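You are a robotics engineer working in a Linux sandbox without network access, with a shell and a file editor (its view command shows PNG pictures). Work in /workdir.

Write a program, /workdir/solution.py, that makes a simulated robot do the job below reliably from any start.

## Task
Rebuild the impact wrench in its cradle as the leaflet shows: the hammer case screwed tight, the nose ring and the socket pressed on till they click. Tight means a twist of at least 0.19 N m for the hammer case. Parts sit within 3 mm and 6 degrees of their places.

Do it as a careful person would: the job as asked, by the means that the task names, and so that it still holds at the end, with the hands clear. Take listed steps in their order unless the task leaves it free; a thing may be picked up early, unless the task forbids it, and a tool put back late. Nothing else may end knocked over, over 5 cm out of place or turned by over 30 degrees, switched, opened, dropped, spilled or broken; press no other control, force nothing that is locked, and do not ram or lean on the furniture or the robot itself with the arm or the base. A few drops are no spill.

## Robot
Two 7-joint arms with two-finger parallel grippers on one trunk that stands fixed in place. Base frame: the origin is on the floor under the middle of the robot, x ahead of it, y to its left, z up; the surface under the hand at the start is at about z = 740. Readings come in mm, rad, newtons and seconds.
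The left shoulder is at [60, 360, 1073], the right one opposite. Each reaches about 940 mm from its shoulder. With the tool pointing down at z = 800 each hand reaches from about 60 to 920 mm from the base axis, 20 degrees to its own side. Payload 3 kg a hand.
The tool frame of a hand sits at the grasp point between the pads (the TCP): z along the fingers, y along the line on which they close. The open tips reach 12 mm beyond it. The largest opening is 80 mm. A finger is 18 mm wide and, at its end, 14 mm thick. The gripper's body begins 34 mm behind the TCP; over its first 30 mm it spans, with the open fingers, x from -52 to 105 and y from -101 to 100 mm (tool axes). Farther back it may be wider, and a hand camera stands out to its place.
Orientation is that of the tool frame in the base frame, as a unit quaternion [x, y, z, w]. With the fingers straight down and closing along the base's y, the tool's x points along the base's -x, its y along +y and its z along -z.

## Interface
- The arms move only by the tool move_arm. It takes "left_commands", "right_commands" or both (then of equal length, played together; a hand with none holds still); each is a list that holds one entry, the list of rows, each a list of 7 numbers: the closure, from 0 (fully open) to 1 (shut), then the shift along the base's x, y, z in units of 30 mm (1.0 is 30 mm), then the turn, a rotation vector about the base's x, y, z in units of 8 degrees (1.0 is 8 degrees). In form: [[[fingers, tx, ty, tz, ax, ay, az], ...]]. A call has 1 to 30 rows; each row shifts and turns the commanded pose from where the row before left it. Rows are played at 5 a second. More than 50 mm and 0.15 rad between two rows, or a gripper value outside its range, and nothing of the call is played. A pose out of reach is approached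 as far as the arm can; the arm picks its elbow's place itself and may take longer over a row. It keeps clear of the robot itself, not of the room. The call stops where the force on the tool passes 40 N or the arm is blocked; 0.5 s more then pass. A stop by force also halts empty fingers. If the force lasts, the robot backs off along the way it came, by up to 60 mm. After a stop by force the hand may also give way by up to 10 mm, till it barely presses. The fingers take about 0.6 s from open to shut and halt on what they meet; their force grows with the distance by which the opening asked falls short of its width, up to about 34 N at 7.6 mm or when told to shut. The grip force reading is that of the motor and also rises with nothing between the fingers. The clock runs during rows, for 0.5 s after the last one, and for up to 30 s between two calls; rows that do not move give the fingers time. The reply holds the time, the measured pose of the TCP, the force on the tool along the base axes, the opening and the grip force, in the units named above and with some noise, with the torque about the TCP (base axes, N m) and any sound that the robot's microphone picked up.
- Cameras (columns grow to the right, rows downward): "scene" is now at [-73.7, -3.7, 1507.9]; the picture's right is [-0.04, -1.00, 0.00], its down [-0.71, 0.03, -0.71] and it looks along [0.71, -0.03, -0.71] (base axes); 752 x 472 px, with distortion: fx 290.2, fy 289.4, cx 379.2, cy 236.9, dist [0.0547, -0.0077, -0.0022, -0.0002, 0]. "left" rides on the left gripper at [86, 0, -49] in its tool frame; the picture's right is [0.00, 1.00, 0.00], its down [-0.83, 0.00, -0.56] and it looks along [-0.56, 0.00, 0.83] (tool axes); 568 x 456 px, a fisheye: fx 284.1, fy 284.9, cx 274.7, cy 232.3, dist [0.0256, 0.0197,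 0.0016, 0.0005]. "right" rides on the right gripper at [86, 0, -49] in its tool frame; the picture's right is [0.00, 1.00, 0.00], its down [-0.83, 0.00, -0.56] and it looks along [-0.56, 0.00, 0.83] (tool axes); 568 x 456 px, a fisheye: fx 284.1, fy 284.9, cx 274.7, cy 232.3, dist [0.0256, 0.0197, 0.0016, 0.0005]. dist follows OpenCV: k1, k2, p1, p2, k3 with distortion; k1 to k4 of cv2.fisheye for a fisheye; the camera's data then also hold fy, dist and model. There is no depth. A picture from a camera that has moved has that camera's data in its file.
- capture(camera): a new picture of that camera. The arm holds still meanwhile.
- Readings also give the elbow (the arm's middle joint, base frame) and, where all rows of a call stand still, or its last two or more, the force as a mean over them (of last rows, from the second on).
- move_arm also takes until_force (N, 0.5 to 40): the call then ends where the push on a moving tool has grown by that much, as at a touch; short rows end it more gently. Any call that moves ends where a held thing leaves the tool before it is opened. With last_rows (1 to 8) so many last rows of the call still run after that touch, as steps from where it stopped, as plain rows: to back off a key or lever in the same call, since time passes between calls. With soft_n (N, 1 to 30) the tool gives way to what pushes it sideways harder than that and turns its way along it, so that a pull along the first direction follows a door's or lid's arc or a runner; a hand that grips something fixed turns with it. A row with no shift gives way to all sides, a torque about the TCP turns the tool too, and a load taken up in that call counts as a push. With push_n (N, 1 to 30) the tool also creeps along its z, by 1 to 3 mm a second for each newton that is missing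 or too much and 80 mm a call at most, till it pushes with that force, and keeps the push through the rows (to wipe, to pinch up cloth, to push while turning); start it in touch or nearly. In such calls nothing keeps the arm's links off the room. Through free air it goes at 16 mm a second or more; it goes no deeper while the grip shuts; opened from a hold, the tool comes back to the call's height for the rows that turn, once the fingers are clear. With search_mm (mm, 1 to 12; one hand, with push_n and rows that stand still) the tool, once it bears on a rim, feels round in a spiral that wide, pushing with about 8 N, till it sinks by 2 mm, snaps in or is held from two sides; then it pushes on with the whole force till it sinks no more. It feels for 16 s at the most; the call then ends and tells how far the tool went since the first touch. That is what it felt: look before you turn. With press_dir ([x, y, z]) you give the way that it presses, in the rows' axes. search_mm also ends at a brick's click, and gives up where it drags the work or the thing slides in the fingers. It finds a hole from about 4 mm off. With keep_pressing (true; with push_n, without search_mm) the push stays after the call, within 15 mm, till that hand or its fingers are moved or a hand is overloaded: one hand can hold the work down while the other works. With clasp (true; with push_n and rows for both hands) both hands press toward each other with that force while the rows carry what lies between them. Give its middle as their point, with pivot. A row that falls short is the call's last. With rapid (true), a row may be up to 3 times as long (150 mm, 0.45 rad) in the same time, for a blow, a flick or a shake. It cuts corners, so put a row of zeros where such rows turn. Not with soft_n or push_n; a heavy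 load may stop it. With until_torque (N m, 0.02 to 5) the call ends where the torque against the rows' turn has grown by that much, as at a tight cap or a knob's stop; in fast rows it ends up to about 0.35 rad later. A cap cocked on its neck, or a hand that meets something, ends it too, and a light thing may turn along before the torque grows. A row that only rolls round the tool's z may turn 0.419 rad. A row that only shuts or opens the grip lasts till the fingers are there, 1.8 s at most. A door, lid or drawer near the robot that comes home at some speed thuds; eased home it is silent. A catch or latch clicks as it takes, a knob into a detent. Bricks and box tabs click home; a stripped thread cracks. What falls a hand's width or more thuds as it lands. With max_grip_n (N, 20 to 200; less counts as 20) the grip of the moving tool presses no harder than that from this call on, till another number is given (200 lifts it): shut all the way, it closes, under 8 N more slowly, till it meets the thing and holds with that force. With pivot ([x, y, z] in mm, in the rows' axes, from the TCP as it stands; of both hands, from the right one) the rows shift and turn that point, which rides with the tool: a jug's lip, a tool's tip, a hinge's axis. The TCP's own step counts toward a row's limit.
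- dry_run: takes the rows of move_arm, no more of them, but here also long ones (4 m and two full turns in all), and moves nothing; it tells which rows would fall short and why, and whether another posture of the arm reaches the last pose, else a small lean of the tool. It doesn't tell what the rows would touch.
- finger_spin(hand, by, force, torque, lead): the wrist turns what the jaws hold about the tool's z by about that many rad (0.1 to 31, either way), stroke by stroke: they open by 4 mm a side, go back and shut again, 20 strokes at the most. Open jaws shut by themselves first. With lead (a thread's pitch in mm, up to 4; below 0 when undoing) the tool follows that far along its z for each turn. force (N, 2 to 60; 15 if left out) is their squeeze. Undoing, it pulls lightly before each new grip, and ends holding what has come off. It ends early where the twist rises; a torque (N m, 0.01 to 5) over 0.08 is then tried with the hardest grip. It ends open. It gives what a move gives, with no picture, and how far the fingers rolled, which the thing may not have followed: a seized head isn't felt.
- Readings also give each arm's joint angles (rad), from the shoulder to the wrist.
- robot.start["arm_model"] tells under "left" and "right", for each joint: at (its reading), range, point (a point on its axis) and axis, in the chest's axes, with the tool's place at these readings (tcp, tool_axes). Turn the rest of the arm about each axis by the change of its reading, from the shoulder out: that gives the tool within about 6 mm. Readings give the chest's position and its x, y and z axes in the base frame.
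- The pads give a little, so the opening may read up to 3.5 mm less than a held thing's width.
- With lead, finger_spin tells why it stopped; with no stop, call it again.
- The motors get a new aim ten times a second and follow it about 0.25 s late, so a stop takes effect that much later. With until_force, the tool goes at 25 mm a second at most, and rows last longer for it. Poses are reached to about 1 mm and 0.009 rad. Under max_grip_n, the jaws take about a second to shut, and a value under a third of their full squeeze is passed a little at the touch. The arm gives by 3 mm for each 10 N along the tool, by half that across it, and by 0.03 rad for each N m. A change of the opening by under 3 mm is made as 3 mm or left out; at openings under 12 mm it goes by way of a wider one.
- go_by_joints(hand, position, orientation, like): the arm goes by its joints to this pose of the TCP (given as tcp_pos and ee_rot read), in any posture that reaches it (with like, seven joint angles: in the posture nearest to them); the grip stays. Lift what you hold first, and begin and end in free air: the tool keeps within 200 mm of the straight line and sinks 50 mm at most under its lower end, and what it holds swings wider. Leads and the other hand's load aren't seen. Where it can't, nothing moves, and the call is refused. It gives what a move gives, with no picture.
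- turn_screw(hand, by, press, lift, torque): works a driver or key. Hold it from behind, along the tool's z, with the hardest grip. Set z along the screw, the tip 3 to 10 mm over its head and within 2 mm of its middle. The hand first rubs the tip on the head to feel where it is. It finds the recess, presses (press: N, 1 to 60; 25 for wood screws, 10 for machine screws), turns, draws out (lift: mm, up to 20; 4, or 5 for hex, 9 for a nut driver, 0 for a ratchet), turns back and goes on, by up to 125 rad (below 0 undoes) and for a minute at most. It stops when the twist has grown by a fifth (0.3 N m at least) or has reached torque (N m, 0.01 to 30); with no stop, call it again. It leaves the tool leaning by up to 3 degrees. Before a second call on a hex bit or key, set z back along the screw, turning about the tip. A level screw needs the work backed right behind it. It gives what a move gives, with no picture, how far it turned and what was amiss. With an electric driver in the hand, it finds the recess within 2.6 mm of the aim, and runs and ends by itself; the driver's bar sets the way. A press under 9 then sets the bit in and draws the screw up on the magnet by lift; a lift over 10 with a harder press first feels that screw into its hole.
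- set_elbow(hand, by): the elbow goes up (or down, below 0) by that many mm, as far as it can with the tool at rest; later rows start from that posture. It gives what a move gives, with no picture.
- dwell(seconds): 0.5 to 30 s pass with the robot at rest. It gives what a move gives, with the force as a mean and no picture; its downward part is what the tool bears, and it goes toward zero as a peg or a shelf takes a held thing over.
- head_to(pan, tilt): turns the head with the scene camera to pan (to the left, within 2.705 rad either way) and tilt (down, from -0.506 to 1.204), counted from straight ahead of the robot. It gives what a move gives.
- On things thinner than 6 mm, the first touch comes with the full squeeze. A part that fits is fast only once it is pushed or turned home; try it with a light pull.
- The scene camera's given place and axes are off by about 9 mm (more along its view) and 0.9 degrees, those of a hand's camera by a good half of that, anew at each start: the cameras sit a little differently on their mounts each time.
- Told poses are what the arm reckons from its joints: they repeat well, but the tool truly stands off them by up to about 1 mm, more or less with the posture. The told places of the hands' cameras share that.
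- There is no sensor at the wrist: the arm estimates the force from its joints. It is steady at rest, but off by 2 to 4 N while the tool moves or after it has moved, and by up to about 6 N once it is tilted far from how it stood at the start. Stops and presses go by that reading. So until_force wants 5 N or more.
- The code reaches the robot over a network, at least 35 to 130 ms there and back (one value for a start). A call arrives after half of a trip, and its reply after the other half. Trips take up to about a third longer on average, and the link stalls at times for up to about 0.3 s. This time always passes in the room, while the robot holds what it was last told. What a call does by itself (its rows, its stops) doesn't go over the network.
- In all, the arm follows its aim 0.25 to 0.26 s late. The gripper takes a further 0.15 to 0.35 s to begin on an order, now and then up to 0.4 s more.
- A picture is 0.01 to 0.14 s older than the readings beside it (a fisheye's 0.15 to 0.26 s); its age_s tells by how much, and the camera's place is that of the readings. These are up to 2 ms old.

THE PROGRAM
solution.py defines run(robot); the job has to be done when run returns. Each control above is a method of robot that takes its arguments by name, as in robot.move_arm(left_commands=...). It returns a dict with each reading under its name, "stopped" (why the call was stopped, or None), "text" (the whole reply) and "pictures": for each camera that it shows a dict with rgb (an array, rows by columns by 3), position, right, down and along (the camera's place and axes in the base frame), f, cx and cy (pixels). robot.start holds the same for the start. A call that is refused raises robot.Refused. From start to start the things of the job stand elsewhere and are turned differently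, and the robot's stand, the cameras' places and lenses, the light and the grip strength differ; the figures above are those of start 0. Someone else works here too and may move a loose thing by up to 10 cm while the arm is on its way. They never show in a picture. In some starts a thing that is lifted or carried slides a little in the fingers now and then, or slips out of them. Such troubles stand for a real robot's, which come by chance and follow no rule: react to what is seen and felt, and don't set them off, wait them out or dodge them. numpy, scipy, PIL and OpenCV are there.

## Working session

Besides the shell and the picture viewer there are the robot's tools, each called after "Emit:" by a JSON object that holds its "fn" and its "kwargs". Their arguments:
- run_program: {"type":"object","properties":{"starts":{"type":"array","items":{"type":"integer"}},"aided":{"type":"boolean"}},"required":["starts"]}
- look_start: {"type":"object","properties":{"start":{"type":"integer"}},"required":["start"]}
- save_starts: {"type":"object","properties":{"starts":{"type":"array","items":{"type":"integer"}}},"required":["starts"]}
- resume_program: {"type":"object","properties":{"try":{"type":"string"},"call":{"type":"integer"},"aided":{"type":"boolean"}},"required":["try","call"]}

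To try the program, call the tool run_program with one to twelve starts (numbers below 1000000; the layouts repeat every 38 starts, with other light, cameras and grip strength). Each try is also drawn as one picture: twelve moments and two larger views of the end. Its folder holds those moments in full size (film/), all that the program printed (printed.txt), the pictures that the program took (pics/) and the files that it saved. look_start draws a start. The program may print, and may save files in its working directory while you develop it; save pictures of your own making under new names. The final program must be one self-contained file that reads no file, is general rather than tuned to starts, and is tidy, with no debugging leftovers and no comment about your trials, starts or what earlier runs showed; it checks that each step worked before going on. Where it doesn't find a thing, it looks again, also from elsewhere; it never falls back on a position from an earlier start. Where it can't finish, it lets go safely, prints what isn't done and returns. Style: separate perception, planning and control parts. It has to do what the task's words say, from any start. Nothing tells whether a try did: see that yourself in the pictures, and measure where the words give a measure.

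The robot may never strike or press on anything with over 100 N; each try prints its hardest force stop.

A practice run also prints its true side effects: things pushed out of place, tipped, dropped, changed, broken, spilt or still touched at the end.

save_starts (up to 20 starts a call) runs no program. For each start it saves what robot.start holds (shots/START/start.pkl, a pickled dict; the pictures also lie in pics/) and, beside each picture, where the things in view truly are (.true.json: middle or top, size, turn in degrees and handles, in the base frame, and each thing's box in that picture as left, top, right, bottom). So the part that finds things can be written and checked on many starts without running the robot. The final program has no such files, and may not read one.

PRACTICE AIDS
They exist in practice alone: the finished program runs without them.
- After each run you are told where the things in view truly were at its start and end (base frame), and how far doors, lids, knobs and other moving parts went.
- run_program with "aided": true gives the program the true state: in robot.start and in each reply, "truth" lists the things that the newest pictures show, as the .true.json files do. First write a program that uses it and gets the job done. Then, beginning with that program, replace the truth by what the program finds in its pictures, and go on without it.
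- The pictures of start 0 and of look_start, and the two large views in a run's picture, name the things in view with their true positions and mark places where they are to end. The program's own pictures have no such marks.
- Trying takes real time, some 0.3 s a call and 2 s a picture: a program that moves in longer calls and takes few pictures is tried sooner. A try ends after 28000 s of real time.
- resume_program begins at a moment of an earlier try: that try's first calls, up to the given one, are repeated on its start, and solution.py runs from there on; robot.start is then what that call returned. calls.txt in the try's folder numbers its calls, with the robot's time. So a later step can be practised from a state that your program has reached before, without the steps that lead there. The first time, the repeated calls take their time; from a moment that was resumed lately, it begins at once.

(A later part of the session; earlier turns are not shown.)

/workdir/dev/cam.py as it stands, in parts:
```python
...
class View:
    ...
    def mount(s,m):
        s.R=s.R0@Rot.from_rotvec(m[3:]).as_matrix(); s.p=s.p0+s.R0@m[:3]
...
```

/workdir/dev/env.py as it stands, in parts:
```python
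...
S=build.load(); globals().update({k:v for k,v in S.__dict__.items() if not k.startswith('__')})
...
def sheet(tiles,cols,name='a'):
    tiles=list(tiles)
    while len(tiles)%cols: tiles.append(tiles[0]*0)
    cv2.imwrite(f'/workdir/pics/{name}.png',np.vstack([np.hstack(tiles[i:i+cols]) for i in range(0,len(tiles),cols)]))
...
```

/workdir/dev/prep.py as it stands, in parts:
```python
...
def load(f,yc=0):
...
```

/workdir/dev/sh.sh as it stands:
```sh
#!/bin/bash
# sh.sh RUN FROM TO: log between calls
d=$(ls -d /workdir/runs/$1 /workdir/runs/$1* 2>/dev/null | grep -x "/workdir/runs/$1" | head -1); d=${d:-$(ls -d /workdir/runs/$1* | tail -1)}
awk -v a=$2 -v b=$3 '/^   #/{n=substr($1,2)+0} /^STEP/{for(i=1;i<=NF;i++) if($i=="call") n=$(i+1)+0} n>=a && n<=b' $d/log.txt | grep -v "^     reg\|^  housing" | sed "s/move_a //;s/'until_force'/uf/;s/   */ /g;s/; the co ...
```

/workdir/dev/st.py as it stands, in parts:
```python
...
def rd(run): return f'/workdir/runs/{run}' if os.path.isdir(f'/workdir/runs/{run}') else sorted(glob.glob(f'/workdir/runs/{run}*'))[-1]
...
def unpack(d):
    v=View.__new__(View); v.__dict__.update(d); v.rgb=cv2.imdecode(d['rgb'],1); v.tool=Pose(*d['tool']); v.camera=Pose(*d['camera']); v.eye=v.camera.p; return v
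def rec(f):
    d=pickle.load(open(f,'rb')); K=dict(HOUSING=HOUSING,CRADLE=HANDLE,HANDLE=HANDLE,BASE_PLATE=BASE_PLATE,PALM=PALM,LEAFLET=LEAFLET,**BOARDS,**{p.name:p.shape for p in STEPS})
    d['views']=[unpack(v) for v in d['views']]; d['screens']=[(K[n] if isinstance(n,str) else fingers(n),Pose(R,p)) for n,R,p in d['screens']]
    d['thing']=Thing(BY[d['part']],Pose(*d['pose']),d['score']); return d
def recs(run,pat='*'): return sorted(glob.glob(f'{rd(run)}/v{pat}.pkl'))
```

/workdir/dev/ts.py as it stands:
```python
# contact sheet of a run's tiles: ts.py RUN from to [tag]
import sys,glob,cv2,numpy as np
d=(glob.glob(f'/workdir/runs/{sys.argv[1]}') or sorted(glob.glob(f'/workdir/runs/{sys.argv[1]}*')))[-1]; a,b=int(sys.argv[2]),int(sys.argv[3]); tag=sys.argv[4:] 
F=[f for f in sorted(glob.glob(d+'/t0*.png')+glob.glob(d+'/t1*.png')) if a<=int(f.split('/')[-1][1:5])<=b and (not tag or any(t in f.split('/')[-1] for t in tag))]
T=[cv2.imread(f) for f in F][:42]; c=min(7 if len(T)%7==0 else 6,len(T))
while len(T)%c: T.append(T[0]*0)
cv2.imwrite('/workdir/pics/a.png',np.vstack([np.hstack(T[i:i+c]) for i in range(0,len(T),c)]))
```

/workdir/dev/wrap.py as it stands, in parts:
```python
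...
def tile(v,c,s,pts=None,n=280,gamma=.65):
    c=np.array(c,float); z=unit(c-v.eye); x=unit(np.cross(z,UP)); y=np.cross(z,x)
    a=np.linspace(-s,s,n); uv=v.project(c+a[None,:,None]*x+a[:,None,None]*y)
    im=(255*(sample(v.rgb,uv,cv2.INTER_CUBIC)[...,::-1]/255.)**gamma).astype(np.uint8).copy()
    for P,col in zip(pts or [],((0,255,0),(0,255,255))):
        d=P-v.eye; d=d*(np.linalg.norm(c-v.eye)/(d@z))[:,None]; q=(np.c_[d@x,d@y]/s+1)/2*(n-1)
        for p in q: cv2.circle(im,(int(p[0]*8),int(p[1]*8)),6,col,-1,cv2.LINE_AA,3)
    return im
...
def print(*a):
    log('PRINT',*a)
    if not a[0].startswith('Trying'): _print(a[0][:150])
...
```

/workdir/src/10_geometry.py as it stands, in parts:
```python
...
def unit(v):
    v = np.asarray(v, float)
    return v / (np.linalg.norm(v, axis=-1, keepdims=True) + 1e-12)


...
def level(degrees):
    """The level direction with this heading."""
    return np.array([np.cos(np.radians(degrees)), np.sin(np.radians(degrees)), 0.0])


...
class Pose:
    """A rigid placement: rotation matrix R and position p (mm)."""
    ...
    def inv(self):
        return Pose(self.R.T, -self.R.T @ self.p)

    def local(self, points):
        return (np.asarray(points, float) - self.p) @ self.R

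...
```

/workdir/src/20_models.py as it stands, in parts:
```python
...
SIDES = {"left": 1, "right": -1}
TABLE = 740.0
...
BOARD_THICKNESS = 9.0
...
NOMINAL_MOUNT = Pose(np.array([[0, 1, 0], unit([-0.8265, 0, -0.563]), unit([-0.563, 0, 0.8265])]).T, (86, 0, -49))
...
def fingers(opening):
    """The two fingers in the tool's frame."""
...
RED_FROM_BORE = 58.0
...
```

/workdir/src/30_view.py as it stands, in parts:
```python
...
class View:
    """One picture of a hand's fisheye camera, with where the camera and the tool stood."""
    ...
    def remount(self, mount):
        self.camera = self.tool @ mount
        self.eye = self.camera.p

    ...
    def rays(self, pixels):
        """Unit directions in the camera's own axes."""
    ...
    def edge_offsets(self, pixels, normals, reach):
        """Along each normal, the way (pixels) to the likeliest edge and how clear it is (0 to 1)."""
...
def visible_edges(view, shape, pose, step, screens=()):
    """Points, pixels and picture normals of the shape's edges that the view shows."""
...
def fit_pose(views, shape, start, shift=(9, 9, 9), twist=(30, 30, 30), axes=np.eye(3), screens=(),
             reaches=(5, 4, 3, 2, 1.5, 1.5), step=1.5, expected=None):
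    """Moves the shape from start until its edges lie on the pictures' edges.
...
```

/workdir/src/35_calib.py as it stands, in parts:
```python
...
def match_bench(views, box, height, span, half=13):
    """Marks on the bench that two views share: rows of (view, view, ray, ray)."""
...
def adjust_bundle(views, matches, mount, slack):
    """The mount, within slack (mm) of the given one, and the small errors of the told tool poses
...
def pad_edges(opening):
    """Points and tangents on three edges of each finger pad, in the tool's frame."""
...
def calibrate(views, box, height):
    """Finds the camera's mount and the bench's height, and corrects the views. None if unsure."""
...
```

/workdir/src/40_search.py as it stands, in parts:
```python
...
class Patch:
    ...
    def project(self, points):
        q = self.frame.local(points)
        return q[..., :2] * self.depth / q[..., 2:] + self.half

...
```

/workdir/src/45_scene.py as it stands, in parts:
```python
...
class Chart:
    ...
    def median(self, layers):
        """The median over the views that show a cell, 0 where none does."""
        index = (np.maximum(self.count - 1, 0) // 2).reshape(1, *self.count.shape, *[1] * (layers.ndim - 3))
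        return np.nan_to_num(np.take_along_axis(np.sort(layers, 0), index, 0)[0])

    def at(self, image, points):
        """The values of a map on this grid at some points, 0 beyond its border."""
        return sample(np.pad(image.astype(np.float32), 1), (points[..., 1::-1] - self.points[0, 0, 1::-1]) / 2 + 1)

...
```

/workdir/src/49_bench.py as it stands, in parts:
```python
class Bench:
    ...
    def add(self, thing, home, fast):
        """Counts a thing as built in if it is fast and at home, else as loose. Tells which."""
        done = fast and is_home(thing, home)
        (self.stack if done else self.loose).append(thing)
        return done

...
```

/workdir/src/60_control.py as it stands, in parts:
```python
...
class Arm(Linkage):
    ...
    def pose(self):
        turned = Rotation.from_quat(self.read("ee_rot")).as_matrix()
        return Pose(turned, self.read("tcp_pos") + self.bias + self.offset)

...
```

View /workdir/pics/a.png

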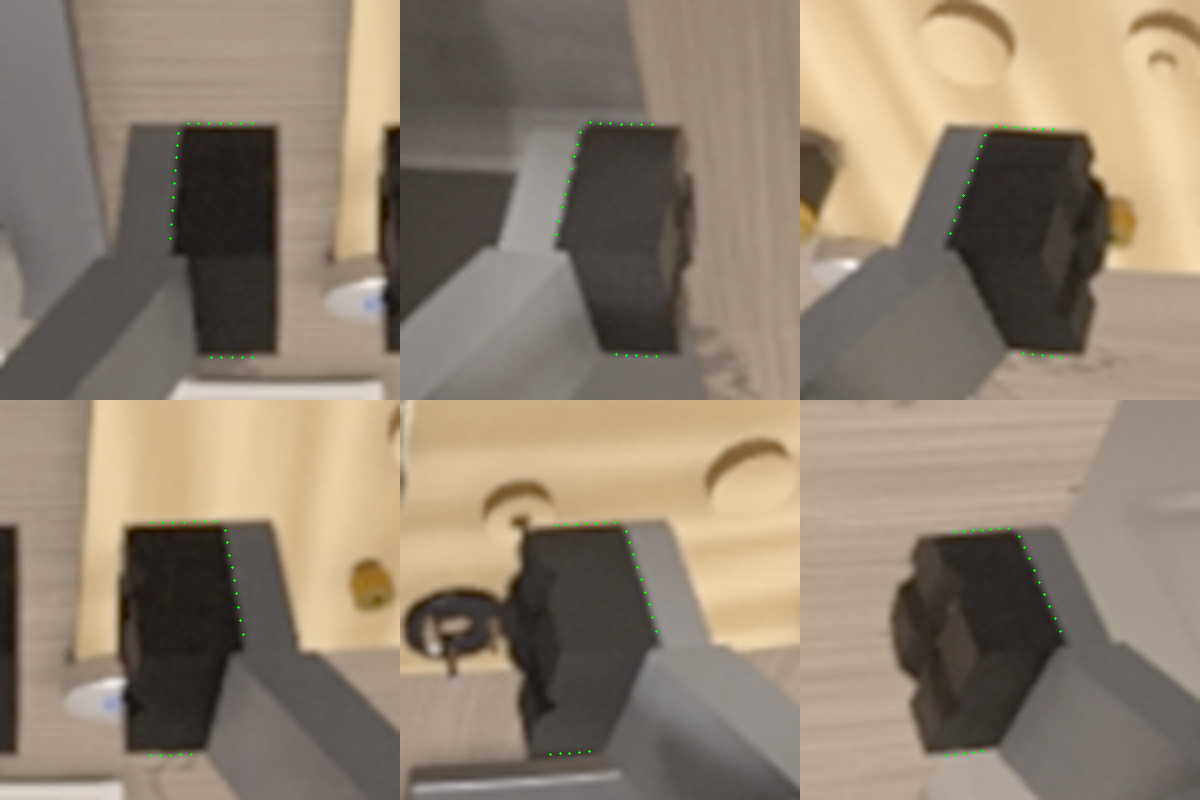

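```bash
cd /workdir/dev && cat ../runs/032_start20/pics/002_left.json | head -c 700; echo; cat > t41.py <<'E'
from st import *
import sys
from PIL import Image
def raw(run,side):
    F=sorted(glob.glob(rd(run)+f'/pics/*_{side}.json'))[1:11]; V=[]
    old=pickle.load(open(rd(run)+'/views.pkl','rb'))[side]
    for f,o in zip(F,old):
        p=json.load(open(f)); p['rgb']=cv2.imdecode(o['rgb'],1)
        V.append(View(p,o['opening'],NOMINAL_MOUNT))
    return V
def rv(m): return np.degrees(Rotation.from_matrix(m.R@NOMINAL_MOUNT.R.T).as_rotvec())
if __name__=='__main__':
  run,side=sys.argv[1],sys.argv[2]
  V=raw(run,side)
  d=pickle.load(open(sorted(glob.glob(rd(run)+'/s0*.pkl'))[0],'rb')); red=d['housing'][1]+RED_FROM_BORE*level(0)
  x, y = int(red[0]), sorted(int(red[1]) + SIDES[side] * dy for dy in (-50, 550)); box=(x - 250, x + 230, *y)
  _ab=S.adjust_bundle
  def ab(views,m,mount,slack):
    r=_ab(views,m,mount,slack); print('matches',len(m),'inl',len(r[2]),r[0].p,rv(r[0]))
    print('   ',np.histogram(r[2],np.arange(733,756,1))[0])
    global LAST; LAST=views,m,r,[v.tool for v in views]
    return r
  S.adjust_bundle=ab
  r=S.calibrate(V,box,TABLE); print(r[0].p,rv(r[0]),r[1])
  views,m,(mount,cams,h),told=LAST
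  for t,c in zip(told,cams):
    n=c@mount.inv(); print(n.p-t.p,np.degrees(Rotation.from_matrix(n.R@t.R.T).as_rotvec()))
  C=np.zeros((10,10),int); np.add.at(C,(m[:,0].astype(int),m[:,1].astype(int)),1); print(C)
E
python3 t41.py 032_start20 left; python3 t41.py 032_start27 left | head -8
```

```text
{"position": [480.8, 142.1, 966.6], "right": [-0.0041, 1.0, 0.0037], "down": [0.8248, 0.0013, 0.5654], "along": [0.5654, 0.0053, -0.8248], "f": 284.1, "cx": 274.7, "cy": 232.3, "fy": 284.9, "dist": [0.0256, 0.0197, 0.0016, 0.0005], "model": "fisheye", "age_s": 0.247}
matches 586 inl 435 [ 93.93  -4.56 -49.13] [-0.06 -0.2  -0.03]
    [61 15 49  9  7 11  6  9 19  1  2  2  1  0  0  0  0  0  0  0  0  2]
matches 340 inl 289 [ 92.19  -4.72 -60.55] [-0.08 -0.15 -0.03]
    [  0   0   2 140  13   3   0   0   0   3   8  15  46   8   8  12   9   3   3  10   4   1]
matches 340 inl 280 [ 90.49  -5.01 -60.58] [-0.14  0.07 -0.02]
    [ 3  4  6 34 89 12  5  1  4  1  6 10 34 22  8 13  9  8  6  4  0  1]
[ 90.49  -5.01 -60.58] [-0.08 -0.15 -0.03] 737.3000000000008
[-0.01  0.42  0.2 ] [-0.01 -0.05  0.02]
[ 0.03 -0.35  0.12] [-0.01 -0.02 -0.04]
[ 0.47 -0.18  0.31] [-0.05 -0.01  0.08]
[ 0.14  0.25 -0.13] [ 0.04  0.01 -0.03]
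[ 0.12 -0.08 -0.03] [-0.01 -0.01  0.02]
[ 0.39  0.59 -0.06] [ 0.04 -0.05 -0.02]
[-0.78  0.03 -0.25] [ 0.02  0.06 -0.04]
[-0.48 -0.15 -0.44] [-0.05  0.05  0.02]
[ 0.32 -0.32  0.  ] [-0.01 -0.05  0.01]
[ 0.   -0.3   0.24] [ 0.02  0.02 -0.02]
[[ 0  4  3  5  0  1  0  0  5 28]
 [ 4  0 12  7  3  0  0  0  0  4]
 [ 4 14  0  6  3  0  0  0  0  4]
 [ 5 10  7  0  2 12  7  0  0  5]
 [ 0  2  4  3  0  0 11  0  0  0]
 [ 0  0  0 12  0  0  1  4  3  0]
 [ 0  0  1  6 12  1  0  0  0  0]
 [ 0  0  0  0  0  6  0  0 19  0]
 [ 5  0  0  0  0  2  1 24  0 10]
 [29  5  4  5  0  1  0  0 14  0]]
matches 604 inl 394 [ 92.42  -3.88 -49.09] [ 0.65 -0.23  0.15]
    [ 5  3 25 98 26 24 15  8  5  1  4  7  8  8  8  7  1  0  0  0  0  0]
matches 432 inl 303 [ 91.48  -3.84 -59.62] [ 0.69 -0.23  0.12]
    [ 0  0  0  8 10 41 53 24  9  7  5  4  5 21 33 24 15  7  3  3  4  3]
matches 432 inl 300 [ 91.65  -4.35 -59.61] [ 0.62 -0.26  0.08]
    [ 0  0  0 10  7 45 60 20  2  6  5  5  7 20 24 25 18  9  3  4  2  2]
[ 91.65  -4.35 -59.61] [ 0.69 -0.23  0.12] 739.1000000000012
[ 0.36 -0.07 -0.26] [-0.03 -0.04 -0.01]
```

```bash
cd /workdir/dev && for r in ../runs/032_start*; do python3 -c "
import json,sys
print('$r'[8:],[(p['f'],p['fy'],p['cx'],p['cy'],p['dist'][0]) for p in (json.load(open('$r/pics/000_%s.json'%s)) for s in ('left','right'))])"; done
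cat > t42.py <<'E'
from t41 import *
from multiprocessing import Pool
def one(a):
  run,side=a
  V=raw(run,side)
  d=pickle.load(open(sorted(glob.glob(rd(run)+'/s0*.pkl'))[0],'rb')); red=d['housing'][1]+RED_FROM_BORE*level(0)
  x, y = int(red[0]), sorted(int(red[1]) + SIDES[side] * dy for dy in (-50, 550)); box=(x - 250, x + 230, *y)
  r=S.calibrate(V,box,TABLE)
  V2=raw(run,side)
  for v in V2: v.remount(r[0])
  m=match_bench(V2,box,TABLE,7)
  free=adjust_bundle(V2,m,r[0],(6,6,0.1))[0]
  return f'{run} {side:5} {r[0].p} {rv(r[0])} table {r[1]:.1f} free-fing {free.p-r[0].p} {rv(free)-rv(r[0])}'
R=[os.path.basename(r) for r in sorted(glob.glob('/workdir/runs/03[02]_start*'))]
with Pool(8) as p:
  for l in p.map(one,[(r,s) for s in SIDES for r in R]): print(l)
E
nproc; time OMP_NUM_THREADS=1 OPENBLAS_NUM_THREADS=1 python3 t42.py
```

```text
032_start10 [(284.1, 284.9, 274.7, 232.3, 0.0256), (284.1, 284.9, 274.7, 232.3, 0.0256)]
032_start14 [(284.1, 284.9, 274.7, 232.3, 0.0256), (284.1, 284.9, 274.7, 232.3, 0.0256)]
032_start15 [(284.1, 284.9, 274.7, 232.3, 0.0256), (284.1, 284.9, 274.7, 232.3, 0.0256)]
032_start16 [(284.1, 284.9, 274.7, 232.3, 0.0256), (284.1, 284.9, 274.7, 232.3, 0.0256)]
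032_start17 [(284.1, 284.9, 274.7, 232.3, 0.0256), (284.1, 284.9, 274.7, 232.3, 0.0256)]
032_start19 [(284.1, 284.9, 274.7, 232.3, 0.0256), (284.1, 284.9, 274.7, 232.3, 0.0256)]
032_start20 [(284.1, 284.9, 274.7, 232.3, 0.0256), (284.1, 284.9, 274.7, 232.3, 0.0256)]
032_start21 [(284.1, 284.9, 274.7, 232.3, 0.0256), (284.1, 284.9, 274.7, 232.3, 0.0256)]
032_start27 [(284.1, 284.9, 274.7, 232.3, 0.0256), (284.1, 284.9, 274.7, 232.3, 0.0256)]
032_start3 [(284.1, 284.9, 274.7, 232.3, 0.0256), (284.1, 284.9, 274.7, 232.3, 0.0256)]
2
030_start1 left  [ 83.17   4.06 -47.04] [-0.31 -0.17  0.08] table 739.4 free-fing [0.2  0.71 0.  ] [ 0.03 -0.01  0.01]
030_start10 left  [ 78.32  -3.65 -43.16] [ 0.11 -0.25 -0.37] table 739.3 free-fing [ 0.43  0.04 -0.01] [ 0.01  0.   -0.02]
030_start11 left  [ 82.47   3.71 -48.46] [ 0.4  -0.23  0.33] table 740.1 free-fing [-0.48  0.08  0.  ] [ 0.02  0.01 -0.01]
030_start12 left  [ 75.63  -5.44 -42.4 ] [ 0.4  -0.14 -0.03] table 738.8 free-fing [ 0.12  0.56 -0.01] [0.07 0.   0.02]
030_start13 left  [ 84.9    1.24 -44.69] [ 0.42 -0.14  0.69] table 739.6 free-fing [ 0.25 -0.07 -0.01] [-0.02 -0.   -0.01]
030_start27 left  [ 91.69  -4.35 -59.53] [ 0.66 -0.28  0.14] table 738.7 free-fing [-0.    0.55 -0.02] [0.03 0.02 0.01]
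030_start6 left  [ 84.38  -0.08 -50.99] [-0.15 -0.27 -0.04] table 739.0 free-fing [ 0.77 -0.35 -0.03] [-0.01 -0.07 -0.01]
030_start9 left  [ 84.68   0.85 -45.05] [-0.23  0.42 -0.45] table 738.1 free-fing [ 1.44 -0.57 -0.03] [ 0.06 -0.07 -0.03]
032_start10 left  [ 78.28  -3.63 -43.22] [ 0.15 -0.21 -0.37] table 739.2 free-fing [ 0.31 -0.01 -0.  ] [-0.04 -0.05  0.01]
032_start14 left  [ 91.31   1.86 -50.47] [-0.29 -0.23 -0.18] table 740.3 free-fing [ 0.13  0.12 -0.  ] [-0.   -0.01 -0.  ]
032_start15 left  [ 86.89  -4.42 -49.98] [ 0.24 -0.61 -0.46] table 739.5 free-fing [ 0.07  0.12 -0.02] [-0.01  0.01  0.01]
032_start16 left  [ 82.81   4.89 -45.48] [-0.36  0.08 -0.3 ] table 738.5 free-fing [ 0.68 -0.88 -0.03] [-0.08 -0.04  0.03]
032_start17 left  [ 80.93   1.16 -40.92] [ 0.06 -0.13 -0.14] table 739.3 free-fing [-0.13  0.29 -0.01] [ 0.04  0.03 -0.  ]
032_start19 left  [ 89.25  10.28 -54.04] [ 0.41 -0.42 -0.22] table 739.6 free-fing [ 0.24  0.75 -0.01] [ 0.04 -0.01  0.01]
032_start20 left  [ 90.49  -5.01 -60.58] [-0.08 -0.16 -0.03] table 737.3 free-fing [ 2.29  0.35 -0.03] [ 0.01 -0.08  0.01]
032_start21 left  [ 81.96   1.94 -40.88] [-0.07 -0.53  0.84] table 739.8 free-fing [ 0.3   0.29 -0.01] [ 0.   -0.02  0.01]
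032_start27 left  [ 91.65  -4.36 -59.6 ] [ 0.69 -0.23  0.11] table 739.1 free-fing [-0.14  0.77 -0.02] [0.04 0.   0.02]
032_start3 left  [ 88.33   1.17 -54.58] [-0.93 -0.42 -0.38] table 739.6 free-fing [-0.09 -0.12 -0.01] [ 0.    0.02 -0.01]
030_start1 right [ 79.74  -2.24 -41.86] [ 0.03 -0.36  0.25] table 740.7 free-fing [ 0.06  0.47 -0.01] [-0.01 -0.01  0.01]
030_start10 right [ 89.86   4.81 -55.21] [-0.37 -0.01 -0.18] table 740.4 free-fing [ 0.28  0.32 -0.  ] [ 0.01 -0.02 -0.01]
030_start11 right [ 85.69  -3.28 -54.44] [ 0.18 -0.06 -0.18] table 740.9 free-fing [ 0.57  0.59 -0.02] [ 0.01 -0.07  0.  ]
030_start12 right [ 84.02  -0.18 -44.16] [ 0.15 -0.3  -0.75] table 740.5 free-fing [ 0.22  0.41 -0.01] [-0.01 -0.    0.01]
030_start13 right [ 89.71  -0.07 -55.13] [ 0.45 -0.32  0.3 ] table 740.6 free-fing [ 0.06  0.47 -0.  ] [ 0.02 -0.02 -0.  ]
030_start27 right [ 88.56  -1.72 -46.9 ] [ 0.23  0.23 -0.01] table 740.6 free-fing [-0.1   0.31 -0.  ] [-0.02 -0.02 -0.01]
030_start6 right [ 85.    -1.43 -51.76] [-0.12 -0.04  0.05] table 740.8 free-fing [ 0.03  0.65 -0.01] [0.01 0.02 0.03]
030_start9 right [ 87.85   0.45 -45.04] [ 0.25 -0.5  -0.2 ] table 740.0 free-fing [ 0.23  0.56 -0.01] [-0.    0.    0.02]
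032_start10 right [ 89.88   4.81 -55.19] [-0.36 -0.02 -0.18] table 740.4 free-fing [ 0.19  0.35 -0.  ] [0.   0.   0.01]
032_start14 right [ 85.43   4.61 -52.03] [0.03 0.16 0.11] table 741.2 free-fing [ 0.22  0.43 -0.01] [ 0.02 -0.03 -0.  ]
032_start15 right [ 88.29   2.54 -48.96] [ 0.05 -0.08 -0.31] table 740.4 free-fing [ 0.38  0.61 -0.01] [ 0.01 -0.02  0.02]
032_start16 right [ 87.04   2.46 -58.42] [-0.19  0.34 -0.14] table 740.6 free-fing [ 0.06  0.33 -0.01] [-0.01  0.01  0.02]
032_start17 right [ 81.44  -7.11 -43.09] [-0.41  0.21 -0.38] table 740.3 free-fing [ 0.05  0.69 -0.01] [ 0.02 -0.    0.02]
032_start19 right [ 90.16   2.52 -58.94] [ 0.18 -0.21 -0.06] table 740.0 free-fing [-0.14  0.69 -0.01] [0.01 0.01 0.01]
032_start20 right [ 85.64  -0.27 -50.2 ] [-0.16 -0.75  0.16] table 740.2 free-fing [ 0.2   0.4  -0.01] [ 0.04 -0.04 -0.  ]
032_start21 right [ 92.     2.12 -50.4 ] [ 0.11  0.05 -0.43] table 740.8 free-fing [-0.1   0.08  0.  ] [-0.02  0.02  0.02]
032_start27 right [ 88.55  -1.78 -46.92] [ 0.2   0.24 -0.03] table 740.6 free-fing [-0.2   0.55 -0.01] [ 0.02 -0.01 -0.  ]
032_start3 right [ 78.08  -1.04 -43.05] [-0.02 -0.43 -0.08] table 740.5 free-fing [ 0.18  0.42 -0.01] [ 0.01 -0.    0.  ]
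real	1m11.965s
user	2m17.234s
sys	0m3.352s
```

```bash
cd /workdir/dev && cat > t43.py <<'E'
from st import *
def show(run,side):
    V=[unpack(v) for v in pickle.load(open(rd(run)+'/views.pkl','rb'))[side]]
    d=pickle.load(open(sorted(glob.glob(rd(run)+'/s0*.pkl'))[0],'rb'))
    mount=Pose(*d['arms'][side]['mount']); print(run,side,mount.p)
    R={}
    for view in V:
        view.remount(mount)
        points, tangents = pad_edges(view.opening)
        points, pixels = view.tool(points), view.project(view.tool(points))
        normals = unit(view.project(points + 0.1 * tangents @ view.tool.R.T) - pixels)[:, ::-1] * [1, -1]
        gap, clear = view.edge_offsets(pixels, normals, 2)
        g=gap.reshape(2,-1)
        R.setdefault(round(view.opening/5)*5,[]).append([np.median(g[s,a:b]) for a,b in((0,7),(7,12),(12,21)) for s in (0,1)])
    for k in sorted(R): print('  ',k,np.median(R[k],0),np.std(R[k],0))
for a in sys.argv[1:]: show(*a.split(':'))
E
python3 t43.py 032_start20:left 030_start9:left 032_start16:left 032_start14:left 032_start3:left 032_start20:right 032_start16:right
```

```text
032_start20 left [ 90.49  -5.   -60.58]
   10 [-0.24 -0.18  0.57  0.43 -0.13  0.12] [0.02 0.01 0.15 0.12 0.16 0.2 ]
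   45 [-0.14 -0.27  0.33  0.51 -0.04 -0.13] [0.19 0.02 0.03 0.83 0.11 0.04]
   80 [-0.12 -0.25  0.36  0.27  0.19 -0.11] [0.02 0.15 0.05 0.15 0.04 0.05]
030_start9 left [ 84.68   0.84 -45.05]
   10 [ 0.44 -0.07  0.06 -0.08  0.04  0.15] [0.04 0.02 0.05 0.02 0.04 0.15]
   45 [ 0.36 -0.36  0.18 -0.2   0.13 -0.11] [0.07 0.04 0.06 0.15 0.04 0.06]
   80 [ 0.45 -0.43  0.31 -0.32 -0.08  0.03] [0.09 0.05 0.08 0.04 0.05 0.12]
032_start16 left [ 82.82   4.89 -45.46]
   10 [ 0.26  0.03 -0.14  0.06  0.22 -0.25] [0.02 0.01 0.14 0.07 0.13 0.13]
   45 [ 0.27 -0.03 -0.09 -0.06  0.17 -0.27] [0.32 0.01 0.02 0.29 0.07 0.2 ]
   80 [ 0.32 -0.11 -0.03 -0.19 -0.16  0.21] [0.34 0.03 0.05 0.02 0.07 0.29]
032_start14 left [ 91.31   1.85 -50.47]
   10 [ 0.24 -0.01 -0.16 -0.05  0.01  0.08] [0.03 0.05 0.14 0.08 0.2  0.08]
   45 [ 0.11  0.11 -0.21  0.14  0.06 -0.01] [0.05 0.05 0.04 0.03 0.16 0.12]
   80 [ 0.02  0.02 -0.1   0.03 -0.06 -0.06] [0.27 0.05 0.04 0.07 0.06 0.15]
032_start3 left [ 88.33   1.17 -54.58]
   10 [ 0.08 -0.03  0.19  0.15  0.17 -0.36] [0.05 0.03 0.06 0.13 0.03 0.03]
   45 [ 0.02 -0.3   0.11  0.09  0.01  0.05] [0.22 0.03 0.33 0.03 0.04 0.07]
   80 [ 0.16 -0.14  0.17 -0.13 -0.03 -0.02] [0.08 0.06 0.15 0.05 0.1  0.22]
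032_start20 right [ 85.64  -0.26 -50.2 ]
   10 [-0.22  0.01  0.16 -0.19  0.07 -0.18] [0.03 0.03 0.13 0.19 0.05 0.23]
   45 [-0.01 -0.11  0.11  0.06 -0.16 -0.05] [0.05 0.09 0.06 0.27 0.15 0.07]
   80 [ 0.13 -0.22  0.1   0.05  0.13 -0.04] [0.04 0.04 0.09 0.19 0.12 0.04]
032_start16 right [ 87.03   2.45 -58.43]
   10 [-0.36 -0.01  0.2  -0.15  0.16 -0.13] [0.04 0.03 0.15 0.51 0.14 0.01]
   45 [-0.26  0.06  0.38  0.13  0.35 -0.11] [0.03 0.3  0.06 0.02 0.06 0.  ]
   80 [-0.28  0.03  0.32  0.17 -0.08 -0.04] [0.05 0.26 0.08 0.14 0.11 0.04]
```

```bash
cd /workdir/dev && cat > t44.py <<'E'
from t41 import *
from multiprocessing import Pool
def prep(run,side):
  f=f'/tmp/m_{run}_{side}.pkl'
  V=raw(run,side)
  d=pickle.load(open(sorted(glob.glob(rd(run)+'/s0*.pkl'))[0],'rb')); red=d['housing'][1]+RED_FROM_BORE*level(0)
  mount=Pose(*d['arms'][side]['mount'])
  x, y = int(red[0]), sorted(int(red[1]) + SIDES[side] * dy for dy in (-50, 550)); box=(x - 250, x + 230, *y)
  for v in V: v.remount(mount)
  m=match_bench(V,box,TABLE,9)
  return V,m,mount
def bundle(V,m,mount,lens,pe=(0.3,0.0008)):
    first, second = m[:, 0].astype(int), m[:, 1].astype(int)
    v=V[0]; pa=v.project(v.camera(m[:,2:5])); pb=v.project(v.camera(m[:,5:8]))
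    tools = np.array([v.tool.R for v in V]), np.array([v.tool.p for v in V])
    scale = np.r_[6,6,.1, [0.01] * 3, np.tile([pe[0]] * 3 + [pe[1]] * 3, len(V)),lens]
    import copy
    def place(x):
        x=x*scale; L=x[-6:]; x=x[:-6].reshape(-1,6)
        w=copy.copy(v); w.focal=v.focal*(1+L[0])*[1,1+L[1]]; w.centre=v.centre+L[2:4]; w.dist=v.dist+[L[4],L[5],0,0]
        new = Pose(Rotation.from_rotvec(x[0, 3:]).as_matrix() @ mount.R, mount.p + x[0, :3])
        R = Rotation.from_rotvec(x[1:, 3:]).as_matrix() @ tools[0] @ new.R
        p = tools[1] + tools[0] @ new.p + x[1:, :3]
        a = np.einsum("nij,nj->ni", R[first], w.rays(pa)); b = np.einsum("nij,nj->ni", R[second], w.rays(pb))
        base, normal = p[second] - p[first], np.cross(a, b)
        far = np.sum(np.cross(base, b) * normal, 1) / np.sum(normal ** 2, 1)
        return new, L, np.sum(base * unit(normal), 1), p[first] + a * far[:,None]
    def errors(x):
        gap = place(x)[2] / 0.3
        return np.r_[gap / (1 + gap ** 2) ** 0.25, x]
    r=least_squares(errors, np.zeros(len(scale))); new,L,gap,P=place(r.x)
    h=P[np.abs(gap)<.5,2]; levels = np.arange(730, 750, 0.1)[:, None]
    votes = sum(np.exp(-((h - levels - up) / 0.4) ** 2).sum(1) for up in (0, BOARD_THICKNESS))
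    return f'cost {r.cost:.0f} n{len(m)} med {np.median(abs(gap)):.2f} d{new.p-mount.p} {rv(new)} L{L*[100,100,1,1,1,1]} table {levels[votes.argmax(),0]:.1f} v{votes.max():.0f}',P,gap
if __name__=='__main__':
  for a in sys.argv[1:]:
    V,m,mount=prep(*a.split(':')); print(a)
    for lens in ([1e-9]*6,[.02,1e-9,1e-9,1e-9,1e-9,1e-9],[.02,.01,5,5,.02,.01]): print('  ',bundle(V,m,mount,lens)[0])
E
python3 t44.py 032_start20:left 030_start9:left 032_start16:left 032_start14:left 032_start3:left 032_start20:right
```

```text
032_start20:left
   cost 274 n455 med 0.13 d[ 2.35  0.46 -0.04] [-0.04 -0.22 -0.04] L[-0.  0.  0.  0.  0. -0.] table 736.4 v176
   cost 274 n455 med 0.13 d[ 2.37  0.45 -0.04] [-0.04 -0.21 -0.04] L[ 0.01  0.   -0.   -0.    0.    0.  ] table 736.4 v177
   cost 269 n455 med 0.15 d[ 1.4   0.58 -0.03] [ 0.05  0.08 -0.  ] L[-0.8  -0.06 -0.32 -2.11 -0.    0.01] table 739.0 v165
030_start9:left
   cost 383 n484 med 0.19 d[ 1.43  0.04 -0.03] [-0.05  0.34 -0.45] L[ 0.  0. -0.  0. -0. -0.] table 737.9 v112
   cost 382 n484 med 0.20 d[ 0.98  0.03 -0.03] [-0.04  0.33 -0.46] L[-0.3  0.   0.   0.  -0.  -0. ] table 738.6 v112
   cost 375 n484 med 0.19 d[ 1.12 -0.39 -0.02] [ 0.21  0.45 -0.31] L[-0.44  0.06 -1.83 -1.32 -0.01  0.01] table 739.8 v107
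032_start16:left
   cost 434 n578 med 0.18 d[ 0.93  0.1  -0.04] [-0.23  0.05 -0.29] L[ 0. -0. -0.  0. -0.  0.] table 738.2 v192
   cost 433 n578 med 0.19 d[ 0.63  0.1  -0.03] [-0.23  0.05 -0.29] L[-0.19  0.   -0.    0.   -0.   -0.  ] table 738.7 v194
   cost 430 n578 med 0.19 d[-0.19 -0.06 -0.03] [-0.03  0.36 -0.19] L[-0.61 -0.17 -1.26 -1.6  -0.    0.01] table 740.0 v185
032_start14:left
   cost 363 n518 med 0.10 d[ 0.2   0.19 -0.02] [-0.27 -0.19 -0.16] L[-0.  0. -0.  0. -0. -0.] table 739.9 v212
   cost 363 n518 med 0.10 d[ 0.27  0.19 -0.02] [-0.27 -0.18 -0.16] L[ 0.05 -0.    0.   -0.    0.    0.  ] table 739.7 v213
   cost 361 n518 med 0.10 d[-0.1   0.08 -0.01] [-0.21 -0.06 -0.13] L[-0.15 -0.1  -0.45 -0.74 -0.    0.  ] table 740.5 v220
032_start3:left
   cost 330 n472 med 0.13 d[ 0.19 -0.08 -0.01] [-0.93 -0.45 -0.39] L[ 0. -0.  0.  0. -0. -0.] table 739.5 v213
   cost 330 n472 med 0.13 d[ 0.35 -0.07 -0.01] [-0.93 -0.44 -0.39] L[ 0.09  0.    0.    0.   -0.    0.  ] table 739.3 v214
   cost 327 n472 med 0.12 d[-1.45 -0.38 -0.  ] [-0.71 -0.28 -0.27] L[-0.47 -0.28 -1.6   0.08  0.    0.  ] table 740.2 v207
032_start20:right
   cost 511 n623 med 0.14 d[ 0.3   0.62 -0.01] [-0.09 -0.81  0.18] L[ 0. -0.  0.  0. -0. -0.] table 740.5 v169
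   cost 511 n623 med 0.14 d[ 0.25  0.62 -0.01] [-0.09 -0.81  0.18] L[-0.03 -0.    0.    0.   -0.   -0.  ] table 740.5 v169
   cost 511 n623 med 0.14 d[ 0.36  0.65 -0.01] [-0.12 -0.81  0.17] L[-0.03  0.04  0.2  -0.08 -0.    0.  ] table 740.6 v170
```

```bash
cd /workdir/dev && sed -n 1,166p ../src/20_models.py | grep -n "def fingers" -A22; cat > t45.py <<'E'
from st import *
T=[]
for a in sys.argv[1:]:
    run,n=a.split(':'); r=rec(recs(run,f'{int(n):04d}_held')[0]); a,b=r['views']
    f=fingers(a.opening)
    fit=fit_pose([b],f,a.tool,(3,3,3),(.01,.01,.01),screens=[r['thing'].solid],reaches=(6,5,4,3,2,1.5))
    print(run,n,a.opening,a.tool.p,'seen by other',fit.pose.p-a.tool.p,(fit.pose.p-a.tool.p)@a.tool.R,fit.score)
    for P in (a.tool,): T.append(tile(b,a.tool.p,50,visible_edges(b,f,P,2.,[r['thing'].solid])[0],n=420))
sheet(T,3)
E
ls ../runs/032_start20/v0*held* | head -40 | xargs -n1 basename | tr '\n' ' '; ls ../runs/032_start14/v0*held* | head -10 | xargs -n1 basename | tr '\n' ' '
```

```text
19:def fingers(opening):
20-    """The two fingers in the tool's frame."""
21-    boxes = []
22-    for side in (-1, 1):
23-        boxes += [((0, side * (opening / 2 + 7), FINGERTIP - 9.5), (9, 7, 9.5)),
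24-                  ((0, side * (opening / 2 + 14), -11), (10, 7, 4)),
25-                  ((0, side * (opening / 2 + 17), -25), (10.5, 10, 10))]
26-    return Shape(boxes=boxes, box_edges=False)
27-
28-
29-def board(pegs):
30-    """A parts board with its pegs (radius, top, x, y)."""
31-    corners = [(x, y, BOARD_THICKNESS) for x, y in ((125, 105), (-125, 105), (-125, -105), (125, -105))]
32-    return Shape(tubes=[(0, r, BOARD_THICKNESS, top, x, y) for r, top, x, y in pegs],
33-                 boxes=[((0, 0, BOARD_THICKNESS / 2), (125, 105, BOARD_THICKNESS / 2))],
34-                 lines=zip(corners, corners[1:] + corners[:1]), box_edges=False)
35-
36-
37-BOARDS = {"left": board([(13, 17, 5, 60), (4.5, 22, 5, 60), (15, 18, 5, -2), (11, 18, -70, -12)]
38-                        + [(r, top, *p) for r, top in ((4.5, 13.5), (2, 20)) for p in ((76, 68), (86, 31), (76, -8))]),
39-          "right": board([(5.5, 17, -3, -63), (9, 17, -70, 5), (11, 16.5, -3, 3), (7.5, 22, -3, 3),
40-                          (11, 16.5, -70, 65), (5, 22, -70, 65)])}
41-
v0042_held.pkl v0045_held.pkl v0050_held.pkl v0055_held.pkl v0060_held.pkl v0066_held.pkl v0071_held.pkl v0093_held.pkl v0096_held.pkl v0101_held.pkl v0106_held.pkl v0111_held.pkl v0117_held.pkl v0123_held.pkl v0173_held.pkl v0178_held.pkl v0183_held.pkl v0188_held.pkl v0206_held.pkl v0236_held.pkl v0241_held.pkl v0246_held.pkl v0251_held.pkl v0256_held.pkl v0261_held.pkl v0283_held.pkl v0288_held.pkl v0293_held.pkl v0298_held.pkl v0303_held.pkl v0309_held.pkl v0332_held.pkl v0422_held.pkl v0441_held.pkl v0463_held.pkl v0468_held.pkl v0524_held.pkl v0529_held.pkl v0534_held.pkl v0539_held.pkl v0042_held.pkl v0091_held.pkl v0112_held.pkl v0129_held.pkl v0148_held.pkl v0166_held.pkl v0183_held.pkl v0200_held.pkl v0217_held.pkl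 v0238_held.pkl 
```

```bash
cd /workdir/dev && cat > t45.py <<'E'
from st import *
T=[]
for a in sys.argv[1:]:
    run,n=a.split(':'); r=rec(recs(run,f'{int(n):04d}_held')[0]); a,b=r['views']
    s=np.sign(a.tool.local(b.eye)[1]); o=a.opening/2
    P=[(x,s*(o+14),12) for x in np.arange(-9,9.1,1.5)]+[(x,s*(o+14),z) for x in (-9,9) for z in np.arange(-6,12,1.5)]
    T.append(tile(b,a.tool((0,s*(o+14),0)),30,a.tool(np.array(P)),n=400))
sheet(T,3)
E
python3 t45.py 032_start20:42 032_start20:173 032_start20:236 032_start14:42 032_start14:91 032_start14:112
```

```text
(no output)
```

View /workdir/pics/a.png

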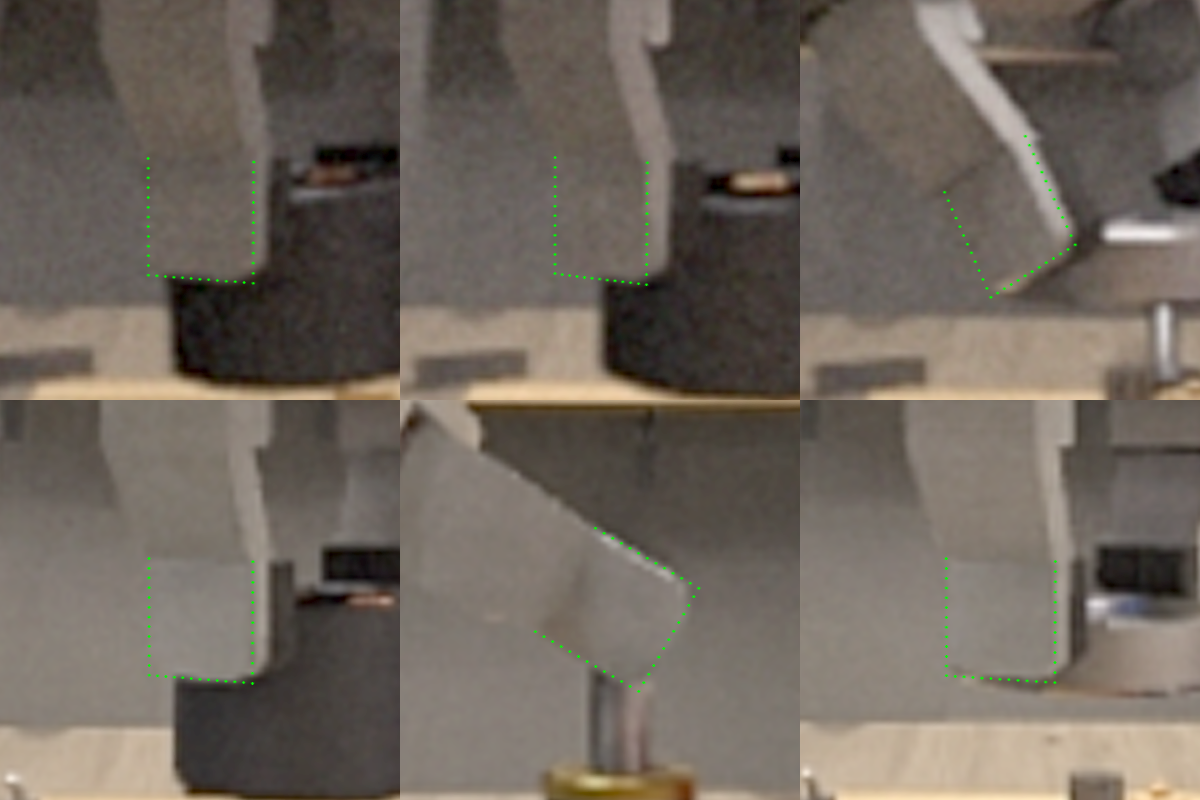

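```bash
cd /workdir && dev/sh.sh 032_start20 338 354 170; echo ...; dev/sh.sh 032_start20 567 615 170; python3 dev/ts.py 032_start20 567 700 held
```

```text
STEP 3 planet carrier call 338 t=946s cpu=145
 #339 l15 [600.9 200. 825.8] F[-1.1 0. 1. ] w79.9 E310,1327 q-0.1,0.1 
 #341 l19 [618.8 194.6 828.7] F[0.1 0.8 -0.1] w79.9 E355,1309 q-0.4,0.6 
 rec planet [617.66 193.13 750.79] t4.2@-143 y-89.4 s0.44
 plan cost 4.6 grasp [616.95 192.59 762.75] lean 4 yaw -128 home [666.38 0.39 815.69] t0.0@0 y0.0 fall 1.0
 #343 l12 [614.2 190.5 809.4] F[-1.2 -0.2 0.8] w50.8 E362,1300 q-0.6,0.5 
 reach_f planet [617.78 193.57 750.79] t4.2@-143 y-89.4 s0.43
 #345 l15 {uf: 8} [617.4 193.2 762.3] F[-2.2 0.3 7.2] w51.1 E357,1271 q-0.7,0.5 
 #346 l10 [614.5 190.4 809.4] F[-0.5 0.5 0. ] w50.8 E361,1300 q-0.6,0.5 
 MISHAP the fingers met something on their way to the planet carrier
PRINT Trying again: the fingers met something on their way to the planet carrier.
STEP 3 planet carrier call 346 t=959s cpu=148
 #347 l23 [599.7 198.3 828.2] F[-0.4 -0.5 0.1] w79.9 E308,1329 q-0.1,0.1 
 #349 l19 [617.4 193.7 830.7] F[-1.2 0.7 0.2] w79.9 E354,1311 q-0.3,0.6 
 rec planet [616.95 194.19 752.78] t4.2@-46 y24.7 s0.47
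 plan cost 4.2 grasp [617.51 193.62 763.68] lean 4 yaw -1 home [666.38 0.39 815.69] t0.0@0 y0.0 fall 2.0
 #351 l18 [620.6 191.2 811.8] F[-0.9 1. 0. ] w50.8 E303,1302 q-0.1,0.6 
 reach_f planet [616.98 194.41 752.78] t4.2@-46 y24.7 s0.43
 #353 l15 {uf: 8} [617.9 194.3 763.1] F[-1.9 1.2 4.8] w50.8 E297,1277 q-0.1,0.5 
 #354 l9 [620.1 191.9 811.5] F[-1.4 1.1 -1.6] w50.8 E302,1302 q-0.1,0.6 
 MISHAP the fingers met something on their way to the planet carrier
PRINT Trying again: the fingers met something on their way to the planet carrier.
STEP 3 planet carrier call 354 t=973s cpu=150
...
STEP 8 cam shaft call 567 t=1290s cpu=200
 #568 l23 [695.8 381.8 853.4] F[-0.1 0.4 0.3] w79.9 E392,1297 q-0.1,0.7 
 #570 l22 [696. 381.7 853.3] F[-0.6 1.5 -0.2] w79.9 E337,1296 q0.2,0.7 
 rec cam sha [695.75 371.36 751.55] t26.8@91 y-174.7 s0.46
 plan cost 2.3 grasp [695.54 385.35 779.22] lean 27 yaw -104 home [666.4 0.12 830.09] t0.0@0 y-118.2 fall 0.0
 #572 l16 [695.4 407.8 821.5] F[0.2 -0.7 1.8] w24.5 E443,1268 q0.4,0.8 
 reach_f cam sha [696.19 371.09 751.55] t26.8@91 y-174.7 s0.70
 #574 l15 {uf: 8} [696. 384.4 776.1] F[0. 2.1 1.8] w24.5 E441,1243 q0.4,0.7 
 #575 l4 [696. 384.4 776.2] F[-0.1 2.1 1.7] w11.2 E441,1243 q0.4,0.7 
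 #576 l23 [667.1 -0.9 878.1] F[-1.2 1.6 0.6] w11.2 E210,1260 q0.1,0.9 
 held cam sha [667.44 -0.41 847.14] t0.5@134 y-118.7 s0.56
 slid [0.76 0.03 -0.07] [0.04 -0.63 0.62]
 #579 l5 [666.8 -3.2 866.7] F[-1.5 0.4 0.4] w11.2 E206,1254 q0.1,0.9 
 #580 l4 [667.8 -2.2 867.5] F[-1.6 0.7 -1.2] w11.2 E206,1254 q0.1,0.9 
 #581 l11 {uf: 6} [667.6 -1.8 864.4] F[-1.6 0.1 0.8] w11.2 E206,1252 q0.1,0.9 stopped in row 6 (left hand): touch 
 #582 l6 [668.1 -2.3 869.1] F[-0.9 0.3 0. ] w11.2 E208,1254 q0.1,0.9 
 held cam sha [667.8 -1.68 838.07] t0.5@37 y-118.4 s0.56
 slid [0.41 0.03 -0.28] [0.12 0.04 0.3 ]
 #585 l4 [668.1 -3.5 867.5] F[-0.8 1.1 -0.2] w11.2 E207,1252 q0.1,0.9 
 #586 l4 [667. -2.7 867. ] F[0. 1. -0.1] w11.2 E206,1254 q0.1,0.9 
 #587 l11 {uf: 6} [667.4 -2.2 861.3] F[-0.4 0.1 2.7] w11.2 E206,1251 q0.1,0.9 stopped in row 8 (left hand): touch 
 #588 l6 [668. -3.5 869. ] F[-1. 0.7 -0.2] w11.2 E208,1254 q0.1,0.9 
 held cam sha [667.92 -2.58 838.08] t0.3@104 y-118.5 s0.57
 slid [0.04 0.01 -0.01] [-0. -0. 0.1]
 #591 l4 [668.2 -2.7 867.4] F[-1.1 0.1 -0.2] w11.2 E206,1253 q0.1,0.9 
 #592 l11 {uf: 6} [667.8 -2.6 864.8] F[-1.7 1.3 1. ] w11.2 E206,1252 q0.1,0.9 stopped in row 6 (left hand): touch 
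 #593 l6 [668.7 -2.6 868.8] F[-0.3 1.1 -1.1] w11.2 E207,1253 q0.1,0.9 
 held cam sha [668.57 -1.55 837.74] t0.2@-87 y-118.0 s0.55
 slid [0.05 -0. -0.02] [0.05 0.09 -0. ]
 #596 l4 [667.6 -2.5 866.9] F[-0.2 1.3 -0.6] w11.2 E207,1253 q0.1,0.9 
 #597 l4 [666.5 -2.5 867.4] F[0.4 0.6 0.2] w11.2 E207,1254 q0.1,0.9 
 #598 l11 {uf: 6} [666.8 -2.4 861.4] F[-0.9 0.9 3.2] w11.2 E206,1251 q0.1,0.9 stopped in row 8 (left hand): touch 
 #599 l6 [666.9 -2.6 869. ] F[-1.5 0.9 -0.6] w11.2 E208,1255 q0.1,0.9 
 held cam sha [666.6 -1.7 838.08] t0.3@87 y-118.1 s0.54
 slid [0.03 0. 0. ] [-0. -0.02 0.04]
 #602 l4 [667.6 -1.8 866.8] F[-0.7 0.6 -0.8] w11.2 E208,1254 q0.1,0.9 
 #603 l11 {uf: 6} [667.5 -1.8 863.9] F[0. -0.1 0.2] w11.2 E208,1253 q0.1,0.9 stopped in row 5 (left hand): touch 
 #604 l6 [667.9 -2.1 869.5] F[0.3 0.9 -0.2] w11.2 E208,1254 q0.1,0.9 
 held cam sha [667.66 -1.04 838.62] t0.3@-91 y-117.9 s0.55
 slid [-0.08 -0.05 0.04] [-0.07 0.05 -0.13]
 #607 l4 [668.2 -3.6 867.9] F[-0.9 0.7 -0.9] w11.2 E207,1253 q0.1,0.9 
 #608 l11 {uf: 6} [668. -3.1 865.3] F[-1.8 0. 2.4] w11.2 E207,1252 q0.1,0.9 stopped in row 5 (left hand): touch 
 #609 l5 [668.1 -4.6 869.5] F[-0.6 1.4 -0.2] w11.2 E208,1254 q0.1,0.9 
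 MISHAP the cam shaft does not go into its place
PRINT Trying again: the cam shaft does not go into its place.
STEP 8 cam shaft call 609 t=1345s cpu=207 DOUBT
 #610 l27 [647.1 487.4 788. ] F[0.1 0.5 -0.9] w11.2 E387,1284 q0.2,0.5 
 #611 l17 {uf: 5} [647.5 487.3 771. ] F[0.3 -0.1 1. ] w11.2 E387,1274 q0.2,0.5 stopped in row 14 (left hand): touch 
 #612 l4 [647.5 487.3 771. ] F[0.1 -0.2 1.8] w18.4 E387,1274 q0.2,0.5 
 #613 l9 [646.9 486.8 820.6] F[-1.2 1.3 -0.1] w18.4 E384,1301 q0.1,0.6 
 #614 l27 [665.8 -0.7 947.2] F[0.3 1.9 -0.9] w79.9 E271,1281 q-0.3,1.0 
```

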